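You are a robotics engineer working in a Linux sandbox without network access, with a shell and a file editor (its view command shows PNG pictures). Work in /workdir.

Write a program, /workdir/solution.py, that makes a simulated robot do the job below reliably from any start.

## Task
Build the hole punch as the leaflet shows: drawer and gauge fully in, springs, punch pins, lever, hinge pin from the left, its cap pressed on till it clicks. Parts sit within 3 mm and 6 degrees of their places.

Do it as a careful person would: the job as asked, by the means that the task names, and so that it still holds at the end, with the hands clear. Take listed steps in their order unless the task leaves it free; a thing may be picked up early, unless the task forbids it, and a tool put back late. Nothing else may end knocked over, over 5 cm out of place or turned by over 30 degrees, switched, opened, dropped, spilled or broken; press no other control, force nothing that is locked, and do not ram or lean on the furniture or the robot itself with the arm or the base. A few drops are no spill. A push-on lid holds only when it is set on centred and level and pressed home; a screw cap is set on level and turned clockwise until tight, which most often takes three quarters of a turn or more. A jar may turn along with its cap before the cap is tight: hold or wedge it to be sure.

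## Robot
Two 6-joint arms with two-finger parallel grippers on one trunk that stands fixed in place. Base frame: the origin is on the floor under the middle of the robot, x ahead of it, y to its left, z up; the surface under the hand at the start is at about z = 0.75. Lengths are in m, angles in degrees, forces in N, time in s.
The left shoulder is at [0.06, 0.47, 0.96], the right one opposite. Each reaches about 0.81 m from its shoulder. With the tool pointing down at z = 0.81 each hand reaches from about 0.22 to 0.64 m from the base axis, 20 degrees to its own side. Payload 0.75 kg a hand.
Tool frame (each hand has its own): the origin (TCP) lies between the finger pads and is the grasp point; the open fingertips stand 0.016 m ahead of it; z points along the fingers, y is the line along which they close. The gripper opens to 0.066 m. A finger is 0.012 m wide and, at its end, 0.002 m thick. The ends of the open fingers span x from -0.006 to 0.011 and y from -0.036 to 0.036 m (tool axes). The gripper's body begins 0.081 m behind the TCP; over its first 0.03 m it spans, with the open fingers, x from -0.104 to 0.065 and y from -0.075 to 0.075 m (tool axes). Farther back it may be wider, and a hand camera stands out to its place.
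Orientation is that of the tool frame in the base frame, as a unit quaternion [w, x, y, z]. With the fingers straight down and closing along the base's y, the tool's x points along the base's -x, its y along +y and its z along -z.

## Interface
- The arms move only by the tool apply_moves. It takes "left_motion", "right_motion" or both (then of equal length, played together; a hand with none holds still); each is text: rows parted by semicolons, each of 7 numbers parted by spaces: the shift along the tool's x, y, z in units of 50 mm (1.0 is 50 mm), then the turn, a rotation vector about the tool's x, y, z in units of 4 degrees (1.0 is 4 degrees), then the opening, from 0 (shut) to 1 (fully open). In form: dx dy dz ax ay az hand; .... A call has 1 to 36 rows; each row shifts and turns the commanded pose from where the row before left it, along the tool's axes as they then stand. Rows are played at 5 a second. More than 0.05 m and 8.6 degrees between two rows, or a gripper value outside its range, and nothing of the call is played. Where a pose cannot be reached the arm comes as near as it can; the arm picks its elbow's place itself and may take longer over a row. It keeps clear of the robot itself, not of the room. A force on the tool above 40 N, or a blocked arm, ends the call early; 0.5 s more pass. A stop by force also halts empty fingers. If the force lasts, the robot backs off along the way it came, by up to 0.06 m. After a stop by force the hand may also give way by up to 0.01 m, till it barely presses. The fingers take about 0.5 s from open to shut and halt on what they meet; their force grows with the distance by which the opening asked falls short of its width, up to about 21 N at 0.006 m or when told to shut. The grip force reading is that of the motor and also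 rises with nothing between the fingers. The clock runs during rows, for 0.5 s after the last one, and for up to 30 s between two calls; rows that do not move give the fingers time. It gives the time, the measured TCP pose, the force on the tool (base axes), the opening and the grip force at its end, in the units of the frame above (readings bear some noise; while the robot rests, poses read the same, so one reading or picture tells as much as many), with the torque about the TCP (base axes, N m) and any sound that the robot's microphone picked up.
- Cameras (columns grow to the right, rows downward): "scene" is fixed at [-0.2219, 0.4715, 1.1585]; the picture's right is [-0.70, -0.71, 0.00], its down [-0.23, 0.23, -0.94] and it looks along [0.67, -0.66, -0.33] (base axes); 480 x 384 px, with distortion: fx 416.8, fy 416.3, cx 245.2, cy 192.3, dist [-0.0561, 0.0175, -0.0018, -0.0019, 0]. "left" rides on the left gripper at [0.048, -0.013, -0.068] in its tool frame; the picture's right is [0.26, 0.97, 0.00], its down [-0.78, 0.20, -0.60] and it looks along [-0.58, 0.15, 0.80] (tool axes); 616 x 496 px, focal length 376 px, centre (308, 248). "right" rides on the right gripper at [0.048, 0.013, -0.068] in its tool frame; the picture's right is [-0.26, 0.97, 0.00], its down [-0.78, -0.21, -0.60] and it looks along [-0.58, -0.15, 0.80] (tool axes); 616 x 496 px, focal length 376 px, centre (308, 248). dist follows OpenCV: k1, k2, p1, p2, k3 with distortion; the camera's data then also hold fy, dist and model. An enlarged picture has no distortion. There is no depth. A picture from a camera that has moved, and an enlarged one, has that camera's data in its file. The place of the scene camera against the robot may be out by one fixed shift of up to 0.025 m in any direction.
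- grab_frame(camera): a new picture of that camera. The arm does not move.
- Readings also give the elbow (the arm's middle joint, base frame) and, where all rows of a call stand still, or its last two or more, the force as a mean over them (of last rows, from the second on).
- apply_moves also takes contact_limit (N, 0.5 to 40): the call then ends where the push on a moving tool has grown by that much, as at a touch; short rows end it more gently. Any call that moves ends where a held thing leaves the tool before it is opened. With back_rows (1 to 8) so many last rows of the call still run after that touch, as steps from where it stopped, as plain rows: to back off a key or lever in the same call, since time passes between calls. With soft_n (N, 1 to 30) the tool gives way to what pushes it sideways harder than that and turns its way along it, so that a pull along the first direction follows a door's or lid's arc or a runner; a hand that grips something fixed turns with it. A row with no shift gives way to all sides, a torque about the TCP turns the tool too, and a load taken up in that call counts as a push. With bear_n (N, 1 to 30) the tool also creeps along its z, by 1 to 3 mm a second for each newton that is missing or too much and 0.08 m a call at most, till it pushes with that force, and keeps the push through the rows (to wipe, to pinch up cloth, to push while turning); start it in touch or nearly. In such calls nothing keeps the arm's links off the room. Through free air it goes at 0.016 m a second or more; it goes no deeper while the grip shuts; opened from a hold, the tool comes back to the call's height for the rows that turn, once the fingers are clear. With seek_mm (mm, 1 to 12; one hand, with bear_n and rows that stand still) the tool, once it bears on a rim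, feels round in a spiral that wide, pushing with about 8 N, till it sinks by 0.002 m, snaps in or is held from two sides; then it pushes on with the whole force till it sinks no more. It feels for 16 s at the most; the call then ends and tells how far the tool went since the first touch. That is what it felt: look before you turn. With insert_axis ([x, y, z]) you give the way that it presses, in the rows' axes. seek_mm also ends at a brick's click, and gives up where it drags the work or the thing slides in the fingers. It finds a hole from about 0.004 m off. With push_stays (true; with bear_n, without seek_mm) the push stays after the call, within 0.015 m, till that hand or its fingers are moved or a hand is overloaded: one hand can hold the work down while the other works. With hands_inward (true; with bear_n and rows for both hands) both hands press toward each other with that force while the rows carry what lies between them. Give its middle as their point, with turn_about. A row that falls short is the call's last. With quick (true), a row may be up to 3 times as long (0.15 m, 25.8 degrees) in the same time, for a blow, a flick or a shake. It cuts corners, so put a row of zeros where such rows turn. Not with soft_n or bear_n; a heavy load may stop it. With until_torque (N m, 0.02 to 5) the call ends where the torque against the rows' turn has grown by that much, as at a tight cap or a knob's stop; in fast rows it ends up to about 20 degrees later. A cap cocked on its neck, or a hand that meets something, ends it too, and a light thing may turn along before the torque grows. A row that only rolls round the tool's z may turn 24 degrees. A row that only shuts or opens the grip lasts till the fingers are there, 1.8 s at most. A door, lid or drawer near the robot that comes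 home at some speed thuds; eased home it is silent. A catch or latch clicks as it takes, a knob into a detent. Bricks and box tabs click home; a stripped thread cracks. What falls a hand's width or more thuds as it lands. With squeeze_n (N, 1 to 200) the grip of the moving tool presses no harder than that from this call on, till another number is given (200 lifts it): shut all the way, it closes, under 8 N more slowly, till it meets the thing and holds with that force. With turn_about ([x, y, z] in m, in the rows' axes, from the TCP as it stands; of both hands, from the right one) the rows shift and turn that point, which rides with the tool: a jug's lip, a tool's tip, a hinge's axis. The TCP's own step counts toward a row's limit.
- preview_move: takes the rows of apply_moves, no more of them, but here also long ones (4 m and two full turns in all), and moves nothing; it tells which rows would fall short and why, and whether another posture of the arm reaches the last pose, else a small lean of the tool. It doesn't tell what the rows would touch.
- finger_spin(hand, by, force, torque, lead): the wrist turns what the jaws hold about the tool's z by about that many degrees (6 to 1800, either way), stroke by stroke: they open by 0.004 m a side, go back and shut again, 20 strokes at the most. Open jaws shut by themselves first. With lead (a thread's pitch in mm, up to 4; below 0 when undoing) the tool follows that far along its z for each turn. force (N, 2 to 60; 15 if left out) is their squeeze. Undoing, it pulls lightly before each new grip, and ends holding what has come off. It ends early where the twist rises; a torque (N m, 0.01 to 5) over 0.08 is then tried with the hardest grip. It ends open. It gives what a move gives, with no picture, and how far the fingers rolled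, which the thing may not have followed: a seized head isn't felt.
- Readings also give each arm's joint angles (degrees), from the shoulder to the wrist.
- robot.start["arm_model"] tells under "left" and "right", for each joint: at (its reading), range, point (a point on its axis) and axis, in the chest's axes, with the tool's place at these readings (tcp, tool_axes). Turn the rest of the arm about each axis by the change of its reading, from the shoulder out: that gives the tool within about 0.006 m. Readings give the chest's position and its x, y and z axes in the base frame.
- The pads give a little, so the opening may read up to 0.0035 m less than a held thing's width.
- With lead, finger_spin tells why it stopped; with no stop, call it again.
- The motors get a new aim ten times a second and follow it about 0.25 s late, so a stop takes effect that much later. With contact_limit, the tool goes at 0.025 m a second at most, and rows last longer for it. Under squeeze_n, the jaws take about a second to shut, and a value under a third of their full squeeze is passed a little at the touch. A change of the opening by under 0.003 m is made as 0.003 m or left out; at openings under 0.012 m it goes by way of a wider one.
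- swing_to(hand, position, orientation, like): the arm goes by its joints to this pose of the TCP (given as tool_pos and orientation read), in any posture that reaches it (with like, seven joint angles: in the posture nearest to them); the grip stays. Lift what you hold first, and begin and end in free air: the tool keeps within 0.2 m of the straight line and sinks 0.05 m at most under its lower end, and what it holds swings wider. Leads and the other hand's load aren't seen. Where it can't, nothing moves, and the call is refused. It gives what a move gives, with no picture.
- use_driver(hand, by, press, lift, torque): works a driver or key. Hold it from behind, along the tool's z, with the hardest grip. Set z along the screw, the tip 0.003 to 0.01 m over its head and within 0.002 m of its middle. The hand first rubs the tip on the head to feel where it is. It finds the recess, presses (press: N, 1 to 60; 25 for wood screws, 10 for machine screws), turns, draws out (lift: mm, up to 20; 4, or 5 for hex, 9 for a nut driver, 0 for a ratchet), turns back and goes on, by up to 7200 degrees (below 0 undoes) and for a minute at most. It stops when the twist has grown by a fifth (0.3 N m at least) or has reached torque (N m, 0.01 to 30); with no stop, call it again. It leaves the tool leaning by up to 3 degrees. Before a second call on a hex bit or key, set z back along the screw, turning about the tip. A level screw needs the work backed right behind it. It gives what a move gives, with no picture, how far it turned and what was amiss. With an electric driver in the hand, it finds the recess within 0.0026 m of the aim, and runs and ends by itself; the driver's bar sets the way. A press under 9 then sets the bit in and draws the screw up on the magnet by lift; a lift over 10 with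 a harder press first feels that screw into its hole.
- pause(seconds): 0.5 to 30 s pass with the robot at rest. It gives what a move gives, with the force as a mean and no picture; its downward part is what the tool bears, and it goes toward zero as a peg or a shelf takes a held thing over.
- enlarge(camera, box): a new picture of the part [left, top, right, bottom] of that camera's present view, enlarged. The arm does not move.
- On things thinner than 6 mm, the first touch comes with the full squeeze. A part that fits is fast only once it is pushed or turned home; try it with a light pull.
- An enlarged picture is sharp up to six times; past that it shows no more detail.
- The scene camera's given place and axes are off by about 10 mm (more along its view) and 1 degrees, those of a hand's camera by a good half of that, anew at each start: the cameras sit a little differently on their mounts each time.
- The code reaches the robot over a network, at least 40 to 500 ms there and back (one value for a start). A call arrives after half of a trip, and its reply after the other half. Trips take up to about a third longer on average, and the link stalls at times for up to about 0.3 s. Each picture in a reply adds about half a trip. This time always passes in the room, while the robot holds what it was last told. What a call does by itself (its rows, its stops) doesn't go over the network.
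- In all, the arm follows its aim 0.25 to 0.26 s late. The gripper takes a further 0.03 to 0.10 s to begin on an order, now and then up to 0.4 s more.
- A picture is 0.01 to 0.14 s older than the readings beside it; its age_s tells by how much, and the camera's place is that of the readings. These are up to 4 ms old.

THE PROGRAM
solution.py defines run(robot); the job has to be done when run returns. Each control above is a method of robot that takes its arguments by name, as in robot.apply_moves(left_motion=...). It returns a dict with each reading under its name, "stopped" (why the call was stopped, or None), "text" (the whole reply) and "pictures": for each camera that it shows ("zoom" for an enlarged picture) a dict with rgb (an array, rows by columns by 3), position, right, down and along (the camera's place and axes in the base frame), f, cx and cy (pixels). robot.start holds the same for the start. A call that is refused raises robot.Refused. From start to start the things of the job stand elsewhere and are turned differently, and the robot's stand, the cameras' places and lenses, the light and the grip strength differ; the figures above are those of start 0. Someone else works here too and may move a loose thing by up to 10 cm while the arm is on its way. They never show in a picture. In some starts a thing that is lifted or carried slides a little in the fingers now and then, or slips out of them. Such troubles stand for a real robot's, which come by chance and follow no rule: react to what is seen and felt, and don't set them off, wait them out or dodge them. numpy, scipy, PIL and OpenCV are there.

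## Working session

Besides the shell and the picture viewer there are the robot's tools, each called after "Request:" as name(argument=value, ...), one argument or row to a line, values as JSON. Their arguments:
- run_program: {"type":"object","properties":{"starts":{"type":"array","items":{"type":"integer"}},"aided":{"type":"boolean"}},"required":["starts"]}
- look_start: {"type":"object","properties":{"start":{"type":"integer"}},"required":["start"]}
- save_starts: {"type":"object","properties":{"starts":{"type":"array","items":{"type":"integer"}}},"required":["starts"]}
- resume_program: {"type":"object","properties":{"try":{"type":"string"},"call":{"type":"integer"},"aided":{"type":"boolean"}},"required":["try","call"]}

Start 0 reads:
time_s: 0.0
left_tool_pos: [0.3287, 0.1302, 0.9809]
left_orientation: [-0.007, 0.001, 1.0, 0.009]
left_force: [0.6, -0.3, 0.6]
left_torque: [0.0, 0.0, -0.01]
left_finger_gap: 0.066
left_finger_force: 0.1
left_joint angles: [51.7, 16.5, 0.0, 83.2, 0.0, 81.7, 51.5]
left_elbow: [0.1482, 0.359, 1.2311]
right_tool_pos: [0.3015, -0.185, 1.0923]
right_orientation: [-0.007, -0.003, 1.0, -0.008]
right_force: [0.1, -0.3, 0.2]
right_torque: [-0.02, -0.02, 0.01]
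right_finger_gap: 0.066
right_finger_force: 0.1
right_joint angles: [49.7, 3.9, 0.0, 79.0, 0.0, 98.3, 49.4]
right_elbow: [0.1119, -0.409, 1.2548]
chest position: [0.0001, -0.0001, 0.96]
chest axes: [[1.0, -0.0002, 0.0], [0.0002, 1.0, 0.0], [0.0, 0.0, 1.0]]
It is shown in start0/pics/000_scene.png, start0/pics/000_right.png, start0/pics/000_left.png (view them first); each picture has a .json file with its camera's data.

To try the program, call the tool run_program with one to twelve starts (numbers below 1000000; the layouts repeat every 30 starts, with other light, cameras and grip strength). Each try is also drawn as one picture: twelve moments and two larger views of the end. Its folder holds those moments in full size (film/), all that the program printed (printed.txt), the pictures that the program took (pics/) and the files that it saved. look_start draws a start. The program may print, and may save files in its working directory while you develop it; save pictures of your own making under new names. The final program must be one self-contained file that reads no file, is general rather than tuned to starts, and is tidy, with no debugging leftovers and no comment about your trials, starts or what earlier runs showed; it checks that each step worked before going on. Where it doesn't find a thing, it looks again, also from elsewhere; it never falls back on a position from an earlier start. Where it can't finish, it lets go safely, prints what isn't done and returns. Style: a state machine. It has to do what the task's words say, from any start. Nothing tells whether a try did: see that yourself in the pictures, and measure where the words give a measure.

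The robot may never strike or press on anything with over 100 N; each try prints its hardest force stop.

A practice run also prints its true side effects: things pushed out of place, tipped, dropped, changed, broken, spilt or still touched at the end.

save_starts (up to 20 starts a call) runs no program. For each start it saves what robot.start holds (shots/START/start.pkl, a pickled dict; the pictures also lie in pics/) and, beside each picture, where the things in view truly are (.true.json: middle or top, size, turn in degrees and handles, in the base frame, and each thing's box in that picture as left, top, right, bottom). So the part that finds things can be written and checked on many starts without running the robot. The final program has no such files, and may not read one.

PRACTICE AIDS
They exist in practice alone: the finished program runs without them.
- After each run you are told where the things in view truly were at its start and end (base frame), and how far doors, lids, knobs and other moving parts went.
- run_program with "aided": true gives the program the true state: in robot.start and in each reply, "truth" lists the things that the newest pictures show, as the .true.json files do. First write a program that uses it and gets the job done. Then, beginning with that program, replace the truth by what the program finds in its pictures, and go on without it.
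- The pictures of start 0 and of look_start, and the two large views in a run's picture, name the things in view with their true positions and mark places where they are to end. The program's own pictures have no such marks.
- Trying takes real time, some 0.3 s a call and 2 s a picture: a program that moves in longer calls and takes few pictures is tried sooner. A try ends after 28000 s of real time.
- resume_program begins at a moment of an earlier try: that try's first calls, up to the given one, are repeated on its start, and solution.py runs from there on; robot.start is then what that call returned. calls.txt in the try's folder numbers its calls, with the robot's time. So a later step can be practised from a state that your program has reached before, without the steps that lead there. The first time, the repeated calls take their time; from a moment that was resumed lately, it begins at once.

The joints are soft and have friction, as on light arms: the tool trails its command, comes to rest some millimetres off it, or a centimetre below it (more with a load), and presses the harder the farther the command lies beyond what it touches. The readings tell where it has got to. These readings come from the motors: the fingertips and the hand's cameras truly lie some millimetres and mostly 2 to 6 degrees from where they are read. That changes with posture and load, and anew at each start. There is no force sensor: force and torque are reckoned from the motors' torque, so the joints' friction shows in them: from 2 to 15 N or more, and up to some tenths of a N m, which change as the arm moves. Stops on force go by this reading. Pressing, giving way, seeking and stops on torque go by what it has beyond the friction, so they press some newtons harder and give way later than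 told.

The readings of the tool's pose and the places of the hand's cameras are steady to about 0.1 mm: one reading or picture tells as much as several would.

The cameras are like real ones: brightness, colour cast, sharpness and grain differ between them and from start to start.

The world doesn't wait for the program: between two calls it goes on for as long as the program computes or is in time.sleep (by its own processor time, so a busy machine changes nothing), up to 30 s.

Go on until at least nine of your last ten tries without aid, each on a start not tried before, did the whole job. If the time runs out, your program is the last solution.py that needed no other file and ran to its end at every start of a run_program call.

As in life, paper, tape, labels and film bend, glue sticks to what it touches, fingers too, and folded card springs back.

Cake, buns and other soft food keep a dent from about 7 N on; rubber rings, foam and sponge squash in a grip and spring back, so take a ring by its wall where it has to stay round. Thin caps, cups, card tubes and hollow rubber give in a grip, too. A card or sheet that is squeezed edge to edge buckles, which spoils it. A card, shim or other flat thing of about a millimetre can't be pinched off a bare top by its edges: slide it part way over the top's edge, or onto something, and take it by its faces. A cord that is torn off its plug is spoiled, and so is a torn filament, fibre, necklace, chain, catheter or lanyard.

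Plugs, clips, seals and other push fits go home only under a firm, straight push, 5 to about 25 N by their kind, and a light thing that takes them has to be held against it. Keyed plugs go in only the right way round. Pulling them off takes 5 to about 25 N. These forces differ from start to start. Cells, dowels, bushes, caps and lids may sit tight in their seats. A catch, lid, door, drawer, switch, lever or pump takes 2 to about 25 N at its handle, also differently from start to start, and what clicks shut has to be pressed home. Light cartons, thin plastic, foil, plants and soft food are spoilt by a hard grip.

```bash
cd /workdir; ls -laR . | head -50; cat start0/pics/*.json; nproc; free -g; python3 -c "import cv2, numpy, scipy; print(cv2.__version__, numpy.__version__, scipy.__version__)"; pip list 2>/dev/null
```

```text
.:
total 16
drwxr-xr-x  4 agent agent 4096 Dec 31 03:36 .
drwxr-xr-x 22 root  root  4096 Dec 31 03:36 ..
drwxr-xr-x  2 agent agent 4096 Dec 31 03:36 pics
drwxr-xr-x  3 agent agent 4096 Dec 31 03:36 start0

./pics:
total 8
drwxr-xr-x 2 agent agent 4096 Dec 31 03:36 .
drwxr-xr-x 4 agent agent 4096 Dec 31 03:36 ..

./start0:
total 12
drwxr-xr-x 3 agent agent 4096 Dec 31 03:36 .
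drwxr-xr-x 4 agent agent 4096 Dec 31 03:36 ..
drwxr-xr-x 2 agent agent 4096 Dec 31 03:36 pics

./start0/pics:
total 1052
drwxr-xr-x 2 agent agent   4096 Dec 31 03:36 .
drwxr-xr-x 3 agent agent   4096 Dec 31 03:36 ..
-rw-r--r-- 1 agent agent    196 Jan  1  1970 000_left.json
-rw-r--r-- 1 agent agent 400583 Jan  1  1970 000_left.png
-rw-r--r-- 1 agent agent    201 Jan  1  1970 000_right.json
-rw-r--r-- 1 agent agent 404628 Jan  1  1970 000_right.png
-rw-r--r-- 1 agent agent    280 Jan  1  1970 000_scene.json
-rw-r--r-- 1 agent agent 249378 Jan  1  1970 000_scene.png
{"position": [0.2825, 0.1153, 1.0495], "right": [-0.2535, 0.9671, 0.0219], "down": [0.785, 0.1924, 0.5888], "along": [0.5652, 0.1665, -0.808], "f": 376.0, "cx": 308.0, "cy": 248.0, "age_s": 0.046}{"position": [0.2552, -0.1707, 1.1608], "right": [0.2509, 0.9678, -0.0181], "down": [0.7848, -0.1923, 0.5891], "along": [0.5667, -0.1621, -0.8078], "f": 376.0, "cx": 308.0, "cy": 248.0, "age_s": 0.047}{"position": [-0.2219, 0.4715, 1.1585], "right": [-0.7036, -0.7106, 0.0], "down": [-0.2346, 0.2323, -0.9439], "along": [0.6707, -0.6642, -0.3302], "f": 416.8, "cx": 245.2, "cy": 192.3, "fy": 416.3, "dist": [-0.0561, 0.0175, -0.0018, -0.0019, 0], "model": "radial", "age_s": 0.039}2
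               total        used        free      shared  buff/cache   available
Mem:               3           0           3           0           0           3
Swap:              0           0           0
4.12.0 2.3.5 1.16.1
```

View /workdir/start0/pics/000_scene.png

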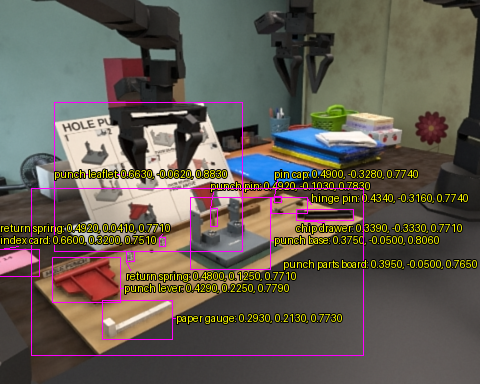

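View /workdir/start0/pics/000_left.png

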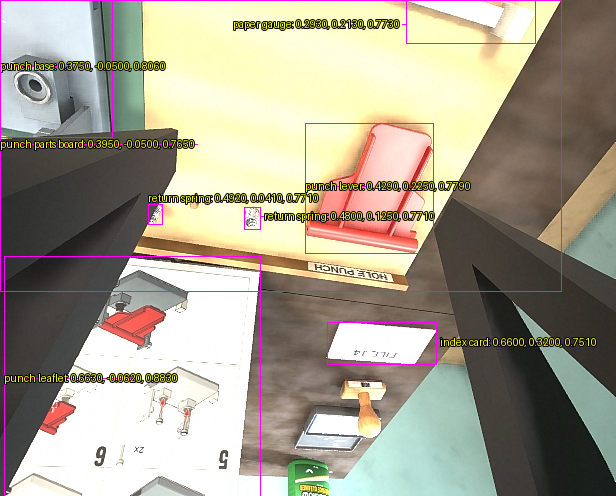

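View /workdir/start0/pics/000_right.png

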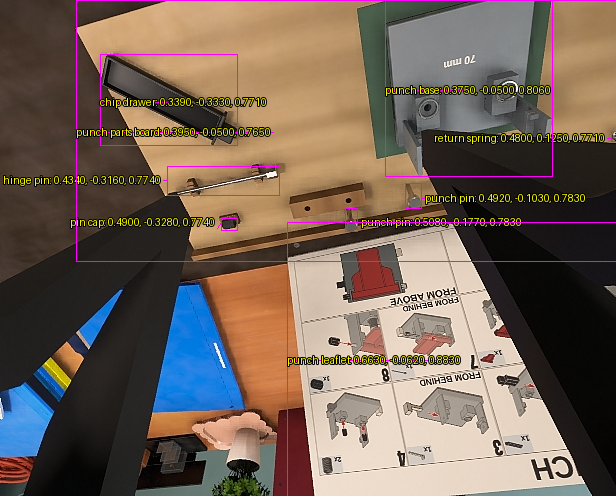

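Request:
save_starts(
  starts=[0,1,2,3,4,5,6,7,8,9,10,11,12,13,14],
)

```text
shots/0: start.pkl, pics/000_scene.true.json, pics/000_right.true.json, pics/000_left.true.json
shots/1: start.pkl, pics/000_scene.true.json, pics/000_right.true.json, pics/000_left.true.json
shots/2: start.pkl, pics/000_scene.true.json, pics/000_right.true.json, pics/000_left.true.json
shots/3: start.pkl, pics/000_scene.true.json, pics/000_right.true.json, pics/000_left.true.json
shots/4: start.pkl, pics/000_scene.true.json, pics/000_right.true.json, pics/000_left.true.json
shots/5: start.pkl, pics/000_scene.true.json, pics/000_right.true.json, pics/000_left.true.json
shots/6: start.pkl, pics/000_scene.true.json, pics/000_right.true.json, pics/000_left.true.json
shots/7: start.pkl, pics/000_scene.true.json, pics/000_right.true.json, pics/000_left.true.json
shots/8: start.pkl, pics/000_scene.true.json, pics/000_right.true.json, pics/000_left.true.json
shots/9: start.pkl, pics/000_scene.true.json, pics/000_right.true.json, pics/000_left.true.json
shots/10: start.pkl, pics/000_scene.true.json, pics/000_right.true.json, pics/000_left.true.json
shots/11: start.pkl, pics/000_scene.true.json, pics/000_right.true.json, pics/000_left.true.json
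shots/12: start.pkl, pics/000_scene.true.json, pics/000_right.true.json, pics/000_left.true.json
shots/13: start.pkl, pics/000_scene.true.json, pics/000_right.true.json, pics/000_left.true.json
shots/14: start.pkl, pics/000_scene.true.json, pics/000_right.true.json, pics/000_left.true.json
```

Request:
look_start(
  start=1,
)

```text
time_s: 0.0
left_tool_pos: [0.3454, 0.0744, 1.0297]
left_orientation: [-0.007, 0.002, 1.0, 0.01]
left_force: [-0.3, 0.0, 0.0]
left_torque: [-0.01, -0.03, -0.01]
left_finger_gap: 0.066
left_finger_force: 0.1
left_joint angles: [54.2, 28.2, 0.0, 55.5, 0.0, 97.7, 53.9]
left_elbow: [0.1739, 0.3121, 1.196]
right_tool_pos: [0.3008, -0.1861, 1.0801]
right_orientation: [-0.007, -0.002, 1.0, -0.006]
right_force: [-0.2, -1.1, 0.0]
right_torque: [0.0, -0.03, 0.01]
right_finger_gap: 0.066
right_finger_force: 0.0
right_joint angles: [49.6, 3.4, 0.0, 82.0, 0.2, 95.7, 49.4]
right_elbow: [0.11, -0.411, 1.2558]
chest position: [0.0002, 0.0001, 0.9599]
chest axes: [[1.0, 0.0, 0.0], [0.0, 1.0, 0.0], [0.0, 0.0, 1.0]]
pictures: runs/002_start1/pics/000_scene.png, runs/002_start1/pics/000_right.png, runs/002_start1/pics/000_left.png
```

```bash
cd /workdir; ls -R shots/0; for c in scene left right; do python3 -m json.tool --compact shots/0/pics/000_$c.true.json; done; python3 -c "
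import pickle
s=pickle.load(open('shots/0/start.pkl','rb'))
for k,v in s.items():
    if k=='pictures':
        for c,p in v.items(): print(c,{a:(b if a!='rgb' else b.shape) for a,b in p.items()})
    else: print(k,repr(v))
"
```

```text
shots/0:
pics
start.pkl

shots/0/pics:
000_left.json
000_left.png
000_left.true.json
000_right.json
000_right.png
000_right.true.json
000_scene.json
000_scene.png
000_scene.true.json
{"time_s":0.0,"things":[{"name":"chip drawer","centre":[0.339,-0.333,0.771],"size":[0.137,0.036,0.018],"yaw":48.0,"tilt":0,"foot_top_z":[0.762,0.78],"box":[296,209,353,220]},{"name":"paper gauge","centre":[0.293,0.213,0.773],"size":[0.112,0.018,0.023],"yaw":-90.0,"tilt":0,"foot_top_z":[0.762,0.785],"box":[102,300,172,339]},{"name":"return spring","centre":[0.492,0.041,0.771],"size":[0.013,0.013,0.018],"yaw":38.0,"tilt":0,"foot_top_z":[0.762,0.78],"box":[159,237,165,246]},{"name":"punch pin","centre":[0.492,-0.103,0.783],"size":[0.014,0.014,0.042],"yaw":-168.0,"tilt":0,"foot_top_z":[0.762,0.804],"box":[210,208,217,226]},{"name":"return spring","centre":[0.48,0.125,0.771],"size":[0.013,0.013,0.018],"yaw":-90.0,"tilt":0,"foot_top_z":[0.762,0.78],"box":[126,251,134,261]},{"name":"punch pin","centre":[0.508,-0.177,0.783],"size":[0.014,0.014,0.042],"yaw":-115.0,"tilt":0,"foot_top_z":[0.762,0.804]},{"name":"punch lever","centre":[0.429,0.225,0.779],"size":[0.103,0.11,0.018],"yaw":-90.0,"tilt":0,"foot_top_z":[0.77,0.788],"box":[52,257,120,302]},{"name":"hinge pin","centre":[0.434,-0.316,0.774],"size":[0.012,0.012,0.136],"yaw":0.0,"tilt":90,"foot_top_z":[0.767,0.782],"box":[271,197,307,213]},{"name":"pin cap","centre":[0.49,-0.328,0.774],"size":[0.012,0.012,0.016],"yaw":-157.0,"tilt":90,"foot_top_z":[0.768,0.78],"box":[274,196,281,202]},{"name":"punch base","centre":[0.375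,-0.05,0.806],"size":[0.124,0.116,0.086],"yaw":-90.0,"tilt":0,"foot_top_z":[0.763,0.849],"box":[190,197,270,269]},{"name":"punch parts board","centre":[0.395,-0.05,0.765],"size":[0.69,0.28,0.03],"yaw":-90.0,"tilt":0,"foot_top_z":[0.75,0.78],"box":[31,188,363,355]},{"name":"punch leaflet","centre":[0.663,-0.062,0.883],"size":[0.42,0.193,0.265],"yaw":-88.0,"tilt":0,"foot_top_z":[0.75,1.015],"box":[54,102,242,251]},{"name":"index card","centre":[0.66,0.32,0.751],"size":[0.127,0.076,0.002],"yaw":-87.0,"tilt":0,"foot_top_z":[0.749,0.753],"box":[-3,249,39,276]}]}
{"time_s":0.0,"things":[{"name":"chip drawer","centre":[0.339,-0.333,0.771],"size":[0.137,0.036,0.018],"yaw":48.0,"tilt":0,"foot_top_z":[0.762,0.78]},{"name":"paper gauge","centre":[0.293,0.213,0.773],"size":[0.112,0.018,0.023],"yaw":-90.0,"tilt":0,"foot_top_z":[0.762,0.785],"box":[406,0,535,43]},{"name":"return spring","centre":[0.492,0.041,0.771],"size":[0.013,0.013,0.018],"yaw":38.0,"tilt":0,"foot_top_z":[0.762,0.78],"box":[148,204,162,224]},{"name":"punch pin","centre":[0.492,-0.103,0.783],"size":[0.014,0.014,0.042],"yaw":-168.0,"tilt":0,"foot_top_z":[0.762,0.804]},{"name":"return spring","centre":[0.48,0.125,0.771],"size":[0.013,0.013,0.018],"yaw":-90.0,"tilt":0,"foot_top_z":[0.762,0.78],"box":[244,207,260,229]},{"name":"punch pin","centre":[0.508,-0.177,0.783],"size":[0.014,0.014,0.042],"yaw":-115.0,"tilt":0,"foot_top_z":[0.762,0.804]},{"name":"punch lever","centre":[0.429,0.225,0.779],"size":[0.103,0.11,0.018],"yaw":-90.0,"tilt":0,"foot_top_z":[0.77,0.788],"box":[305,123,433,253]},{"name":"hinge pin","centre":[0.434,-0.316,0.774],"size":[0.012,0.012,0.136],"yaw":0.0,"tilt":90,"foot_top_z":[0.767,0.782]},{"name":"pin cap","centre":[0.49,-0.328,0.774],"size":[0.012,0.012,0.016],"yaw":-157.0,"tilt":90,"foot_top_z":[0.768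,0.78]},{"name":"punch base","centre":[0.375,-0.05,0.806],"size":[0.124,0.116,0.086],"yaw":-90.0,"tilt":0,"foot_top_z":[0.763,0.849],"box":[0,0,112,137]},{"name":"punch parts board","centre":[0.395,-0.05,0.765],"size":[0.69,0.28,0.03],"yaw":-90.0,"tilt":0,"foot_top_z":[0.75,0.78],"box":[0,0,561,291]},{"name":"punch leaflet","centre":[0.663,-0.062,0.883],"size":[0.42,0.193,0.265],"yaw":-88.0,"tilt":0,"foot_top_z":[0.75,1.015],"box":[4,256,260,496]},{"name":"index card","centre":[0.66,0.32,0.751],"size":[0.127,0.076,0.002],"yaw":-87.0,"tilt":0,"foot_top_z":[0.749,0.753],"box":[327,322,436,364]}]}
{"time_s":0.0,"things":[{"name":"chip drawer","centre":[0.339,-0.333,0.771],"size":[0.137,0.036,0.018],"yaw":48.0,"tilt":0,"foot_top_z":[0.762,0.78],"box":[100,54,237,145]},{"name":"paper gauge","centre":[0.293,0.213,0.773],"size":[0.112,0.018,0.023],"yaw":-90.0,"tilt":0,"foot_top_z":[0.762,0.785]},{"name":"return spring","centre":[0.492,0.041,0.771],"size":[0.013,0.013,0.018],"yaw":38.0,"tilt":0,"foot_top_z":[0.762,0.78]},{"name":"punch pin","centre":[0.492,-0.103,0.783],"size":[0.014,0.014,0.042],"yaw":-168.0,"tilt":0,"foot_top_z":[0.762,0.804],"box":[405,183,421,208]},{"name":"return spring","centre":[0.48,0.125,0.771],"size":[0.013,0.013,0.018],"yaw":-90.0,"tilt":0,"foot_top_z":[0.762,0.78],"box":[611,131,616,141]},{"name":"punch pin","centre":[0.508,-0.177,0.783],"size":[0.014,0.014,0.042],"yaw":-115.0,"tilt":0,"foot_top_z":[0.762,0.804],"box":[345,208,357,231]},{"name":"punch lever","centre":[0.429,0.225,0.779],"size":[0.103,0.11,0.018],"yaw":-90.0,"tilt":0,"foot_top_z":[0.77,0.788]},{"name":"hinge pin","centre":[0.434,-0.316,0.774],"size":[0.012,0.012,0.136],"yaw":0.0,"tilt":90,"foot_top_z":[0.767,0.782],"box":[167,166,279,195]},{"name":"pin cap","centre":[0.49,-0.328,0.774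],"size":[0.012,0.012,0.016],"yaw":-157.0,"tilt":90,"foot_top_z":[0.768,0.78],"box":[221,218,237,230]},{"name":"punch base","centre":[0.375,-0.05,0.806],"size":[0.124,0.116,0.086],"yaw":-90.0,"tilt":0,"foot_top_z":[0.763,0.849],"box":[385,0,552,176]},{"name":"punch parts board","centre":[0.395,-0.05,0.765],"size":[0.69,0.28,0.03],"yaw":-90.0,"tilt":0,"foot_top_z":[0.75,0.78],"box":[76,0,616,261]},{"name":"punch leaflet","centre":[0.663,-0.062,0.883],"size":[0.42,0.193,0.265],"yaw":-88.0,"tilt":0,"foot_top_z":[0.75,1.015],"box":[287,222,616,496]},{"name":"index card","centre":[0.66,0.32,0.751],"size":[0.127,0.076,0.002],"yaw":-87.0,"tilt":0,"foot_top_z":[0.749,0.753]}]}
stopped None
text 'time_s: 0.0\nleft_tool_pos: [0.3287, 0.1302, 0.9809]\nleft_orientation: [-0.007, 0.001, 1.0, 0.009]\nleft_force: [0.6, -0.3, 0.6]\nleft_torque: [0.0, 0.0, -0.01]\nleft_finger_gap: 0.066\nleft_finger_force: 0.1\nleft_joint angles: [51.7, 16.5, 0.0, 83.2, 0.0, 81.7, 51.5]\nleft_elbow: [0.1482, 0.359, 1.2311]\nright_tool_pos: [0.3015, -0.185, 1.0923]\nright_orientation: [-0.007, -0.003, 1.0, -0.008]\nright_force: [0.1, -0.3, 0.2]\nright_torque: [-0.02, -0.02, 0.01]\nright_finger_gap: 0.066\nright_finger_force: 0.1\nright_joint angles: [49.7, 3.9, 0.0, 79.0, 0.0, 98.3, 49.4]\nright_elbow: [0.1119, -0.409, 1.2548]\nchest position: [0.0001, -0.0001, 0.96]\nchest axes: [[1.0, -0.0002, 0.0], [0.0002, 1.0, 0.0], [0.0, 0.0, 1.0]]'
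time_s 0.0
left_tool_pos [0.3287, 0.1302, 0.9809]
left_orientation [-0.007, 0.001, 1.0, 0.009]
left_force [0.6, -0.3, 0.6]
left_torque [0.0, 0.0, -0.01]
left_finger_gap 0.066
left_finger_force 0.1
left_joint angles [51.7, 16.5, 0.0, 83.2, 0.0, 81.7, 51.5]
left_elbow [0.1482, 0.359, 1.2311]
right_tool_pos [0.3015, -0.185, 1.0923]
right_orientation [-0.007, -0.003, 1.0, -0.008]
right_force [0.1, -0.3, 0.2]
right_torque [-0.02, -0.02, 0.01]
right_finger_gap 0.066
right_finger_force 0.1
right_joint angles [49.7, 3.9, 0.0, 79.0, 0.0, 98.3, 49.4]
right_elbow [0.1119, -0.409, 1.2548]
chest position [0.0001, -0.0001, 0.96]
chest axes [[1.0, -0.0002, 0.0], [0.0002, 1.0, 0.0], [0.0, 0.0, 1.0]]
scene {'position': array([-0.2219,  0.4715,  1.1585]), 'right': array([-0.7036, -0.7106,  0.    ]), 'down': array([-0.2346,  0.2323, -0.9439]), 'along': array([ 0.6707, -0.6642, -0.3302]), 'f': 416.8, 'cx': 245.2, 'cy': 192.3, 'fy': 416.3, 'dist': array([-0.0561,  0.0175, -0.0018, -0.0019,  0.    ]), 'model': 'radial', 'age_s': 0.039, 'rgb': (384, 480, 3)}
right {'position': array([ 0.2552, -0.1707,  1.1608]), 'right': array([ 0.2509,  0.9678, -0.0181]), 'down': array([ 0.7848, -0.1923,  0.5891]), 'along': array([ 0.5667, -0.1621, -0.8078]), 'f': 376.0, 'cx': 308.0, 'cy': 248.0, 'age_s': 0.047, 'rgb': (496, 616, 3)}
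left {'position': array([0.2825, 0.1153, 1.0495]), 'right': array([-0.2535,  0.9671,  0.0219]), 'down': array([0.785 , 0.1924, 0.5888]), 'along': array([ 0.5652,  0.1665, -0.808 ]), 'f': 376.0, 'cx': 308.0, 'cy': 248.0, 'age_s': 0.046, 'rgb': (496, 616, 3)}
arm_model {'left': {'at': [51.66, 16.45, 0.0, 83.2, 0.05, 81.7, 51.47], 'range': [[-175.0, 175.0], [-104.0, 70.0], [0.0, 0.0], [2.0, 178.0], [-175.0, 175.0], [-105.0, 126.0], [-175.0, 175.0]], 'point': [[0.06, 0.47, -0.048], [0.06, 0.47, 0.0], [0.06, 0.47, 0.0], [0.1481, 0.3586, 0.2709], [0.2704, 0.2039, 0.2373], [0.3316, 0.1266, 0.2205], [0.33, 0.1285, 0.1158]], 'axis': [[0.0, 0.0, -1.0], [0.7844, 0.6203, 0.0], [0.0, 0.0, 0.0], [0.7844, 0.6203, 0.0], [-0.6115, 0.7733, 0.1677], [0.7843, 0.6204, -0.0008], [0.0153, -0.0179, 0.9997]], 'slides': [False, False, False, False, False, False, False], 'tcp': [0.3286, 0.1302, 0.0209], 'tool_axes': [[-0.9999, 0.0023, 0.0145], [0.0026, 0.9998, 0.0179], [-0.0145, 0.0179, -0.9997]]}, 'right': {'at': [49.73, 3.94, 0.0, 79.0, 0.04, 98.26, 49.38], 'range': [[-175.0, 175.0], [-104.0, 70.0], [0.0, 0.0], [2.0, 178.0], [-175.0, 175.0], [-105.0, 126.0], [-175.0, 175.0]], 'point': [[0.06, -0.47, -0.0481], [0.06, -0.47, 0.0], [0.06, -0.47, 0.0], [0.1117, -0.4089, 0.2952], [0.24, -0.2575, 0.3197], [0.3042, -0.1817, 0.332], [0.3027, -0.1834, 0.2273]], 'axis': [[0.0, 0.0, 1.0], [-0.763, 0.6464, 0.0], [0.0, 0.0, 0.0], [-0.763, 0.6464, 0.0], [0.6415, 0.7573, 0.1228], [-0.7631, 0.6463, 0.0007], [-0.0142, -0.0157, -0.9998]], 'slides': [False, False, False, False, False, False, False], 'tcp': [0.3014, -0.1849, 0.1323], 'tool_axes': [[-0.9999, -0.0053, 0.0135], [-0.0055, 0.9999, -0.0156], [-0.0134, -0.0157, -0.9998]]}}
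```

View /workdir/runs/002_start1/pics/000_scene.png

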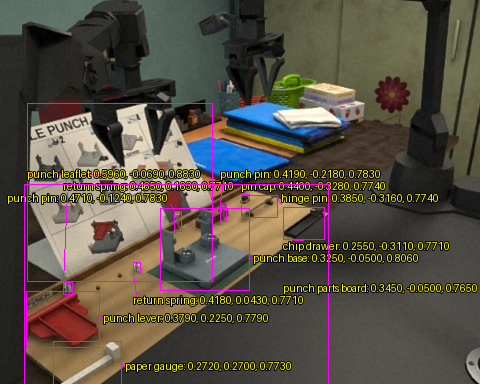

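Request:
save_starts(
  starts=[15,16,17,18,19,20,21,22,23,24,25,26,27,28,29],
)

```text
shots/15: start.pkl, pics/000_scene.true.json, pics/000_right.true.json, pics/000_left.true.json
shots/16: start.pkl, pics/000_scene.true.json, pics/000_right.true.json, pics/000_left.true.json
shots/17: start.pkl, pics/000_scene.true.json, pics/000_right.true.json, pics/000_left.true.json
shots/18: start.pkl, pics/000_scene.true.json, pics/000_right.true.json, pics/000_left.true.json
shots/19: start.pkl, pics/000_scene.true.json, pics/000_right.true.json, pics/000_left.true.json
shots/20: start.pkl, pics/000_scene.true.json, pics/000_right.true.json, pics/000_left.true.json
shots/21: start.pkl, pics/000_scene.true.json, pics/000_right.true.json, pics/000_left.true.json
shots/22: start.pkl, pics/000_scene.true.json, pics/000_right.true.json, pics/000_left.true.json
shots/23: start.pkl, pics/000_scene.true.json, pics/000_right.true.json, pics/000_left.true.json
shots/24: start.pkl, pics/000_scene.true.json, pics/000_right.true.json, pics/000_left.true.json
shots/25: start.pkl, pics/000_scene.true.json, pics/000_right.true.json, pics/000_left.true.json
shots/26: start.pkl, pics/000_scene.true.json, pics/000_right.true.json, pics/000_left.true.json
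shots/27: start.pkl, pics/000_scene.true.json, pics/000_right.true.json, pics/000_left.true.json
shots/28: start.pkl, pics/000_scene.true.json, pics/000_right.true.json, pics/000_left.true.json
shots/29: start.pkl, pics/000_scene.true.json, pics/000_right.true.json, pics/000_left.true.json
```

```bash
cd /workdir; cat > tab.py <<'E'
import json,pickle,collections
D=collections.defaultdict(list)
for s in range(30):
    th={}
    L=[]
    for c in ('scene','left','right'):
        for t in json.load(open(f'shots/{s}/pics/000_{c}.true.json'))['things']:
            k=(t['name'],tuple(t['centre']))
            if k not in th: th[k]=t
    for k,t in th.items(): D[k[0]].append((s,t['centre'],t['size'],t['yaw'],t['tilt'],t['foot_top_z'],{a:b for a,b in t.items() if a not in('name','centre','size','yaw','tilt','foot_top_z','box')}))
for n,l in D.items():
    print(n)
    for e in l: print('  ',*e)
for s in range(30):
    st=pickle.load(open(f'shots/{s}/start.pkl','rb'))
    print(s,st['left_tool_pos'],st['right_tool_pos'],st['chest position'],st['arm_model']['left']['point'][1],st['arm_model']['right']['point'][1],st['pictures']['scene']['position'],st['pictures']['left']['f'],st['pictures']['right']['f'])
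E
python3 tab.py
```

```text
Traceback (most recent call last):
  File "/workdir/tab.py", line 10, in <module>
    for k,t in th.items(): D[k[0]].append((s,t['centre'],t['size'],t['yaw'],t['tilt'],t['foot_top_z'],{a:b for a,b in t.items() if a not in('name','centre','size','yaw','tilt','foot_top_z','box')}))
                                                         ~^^^^^^^^
KeyError: 'size'
```

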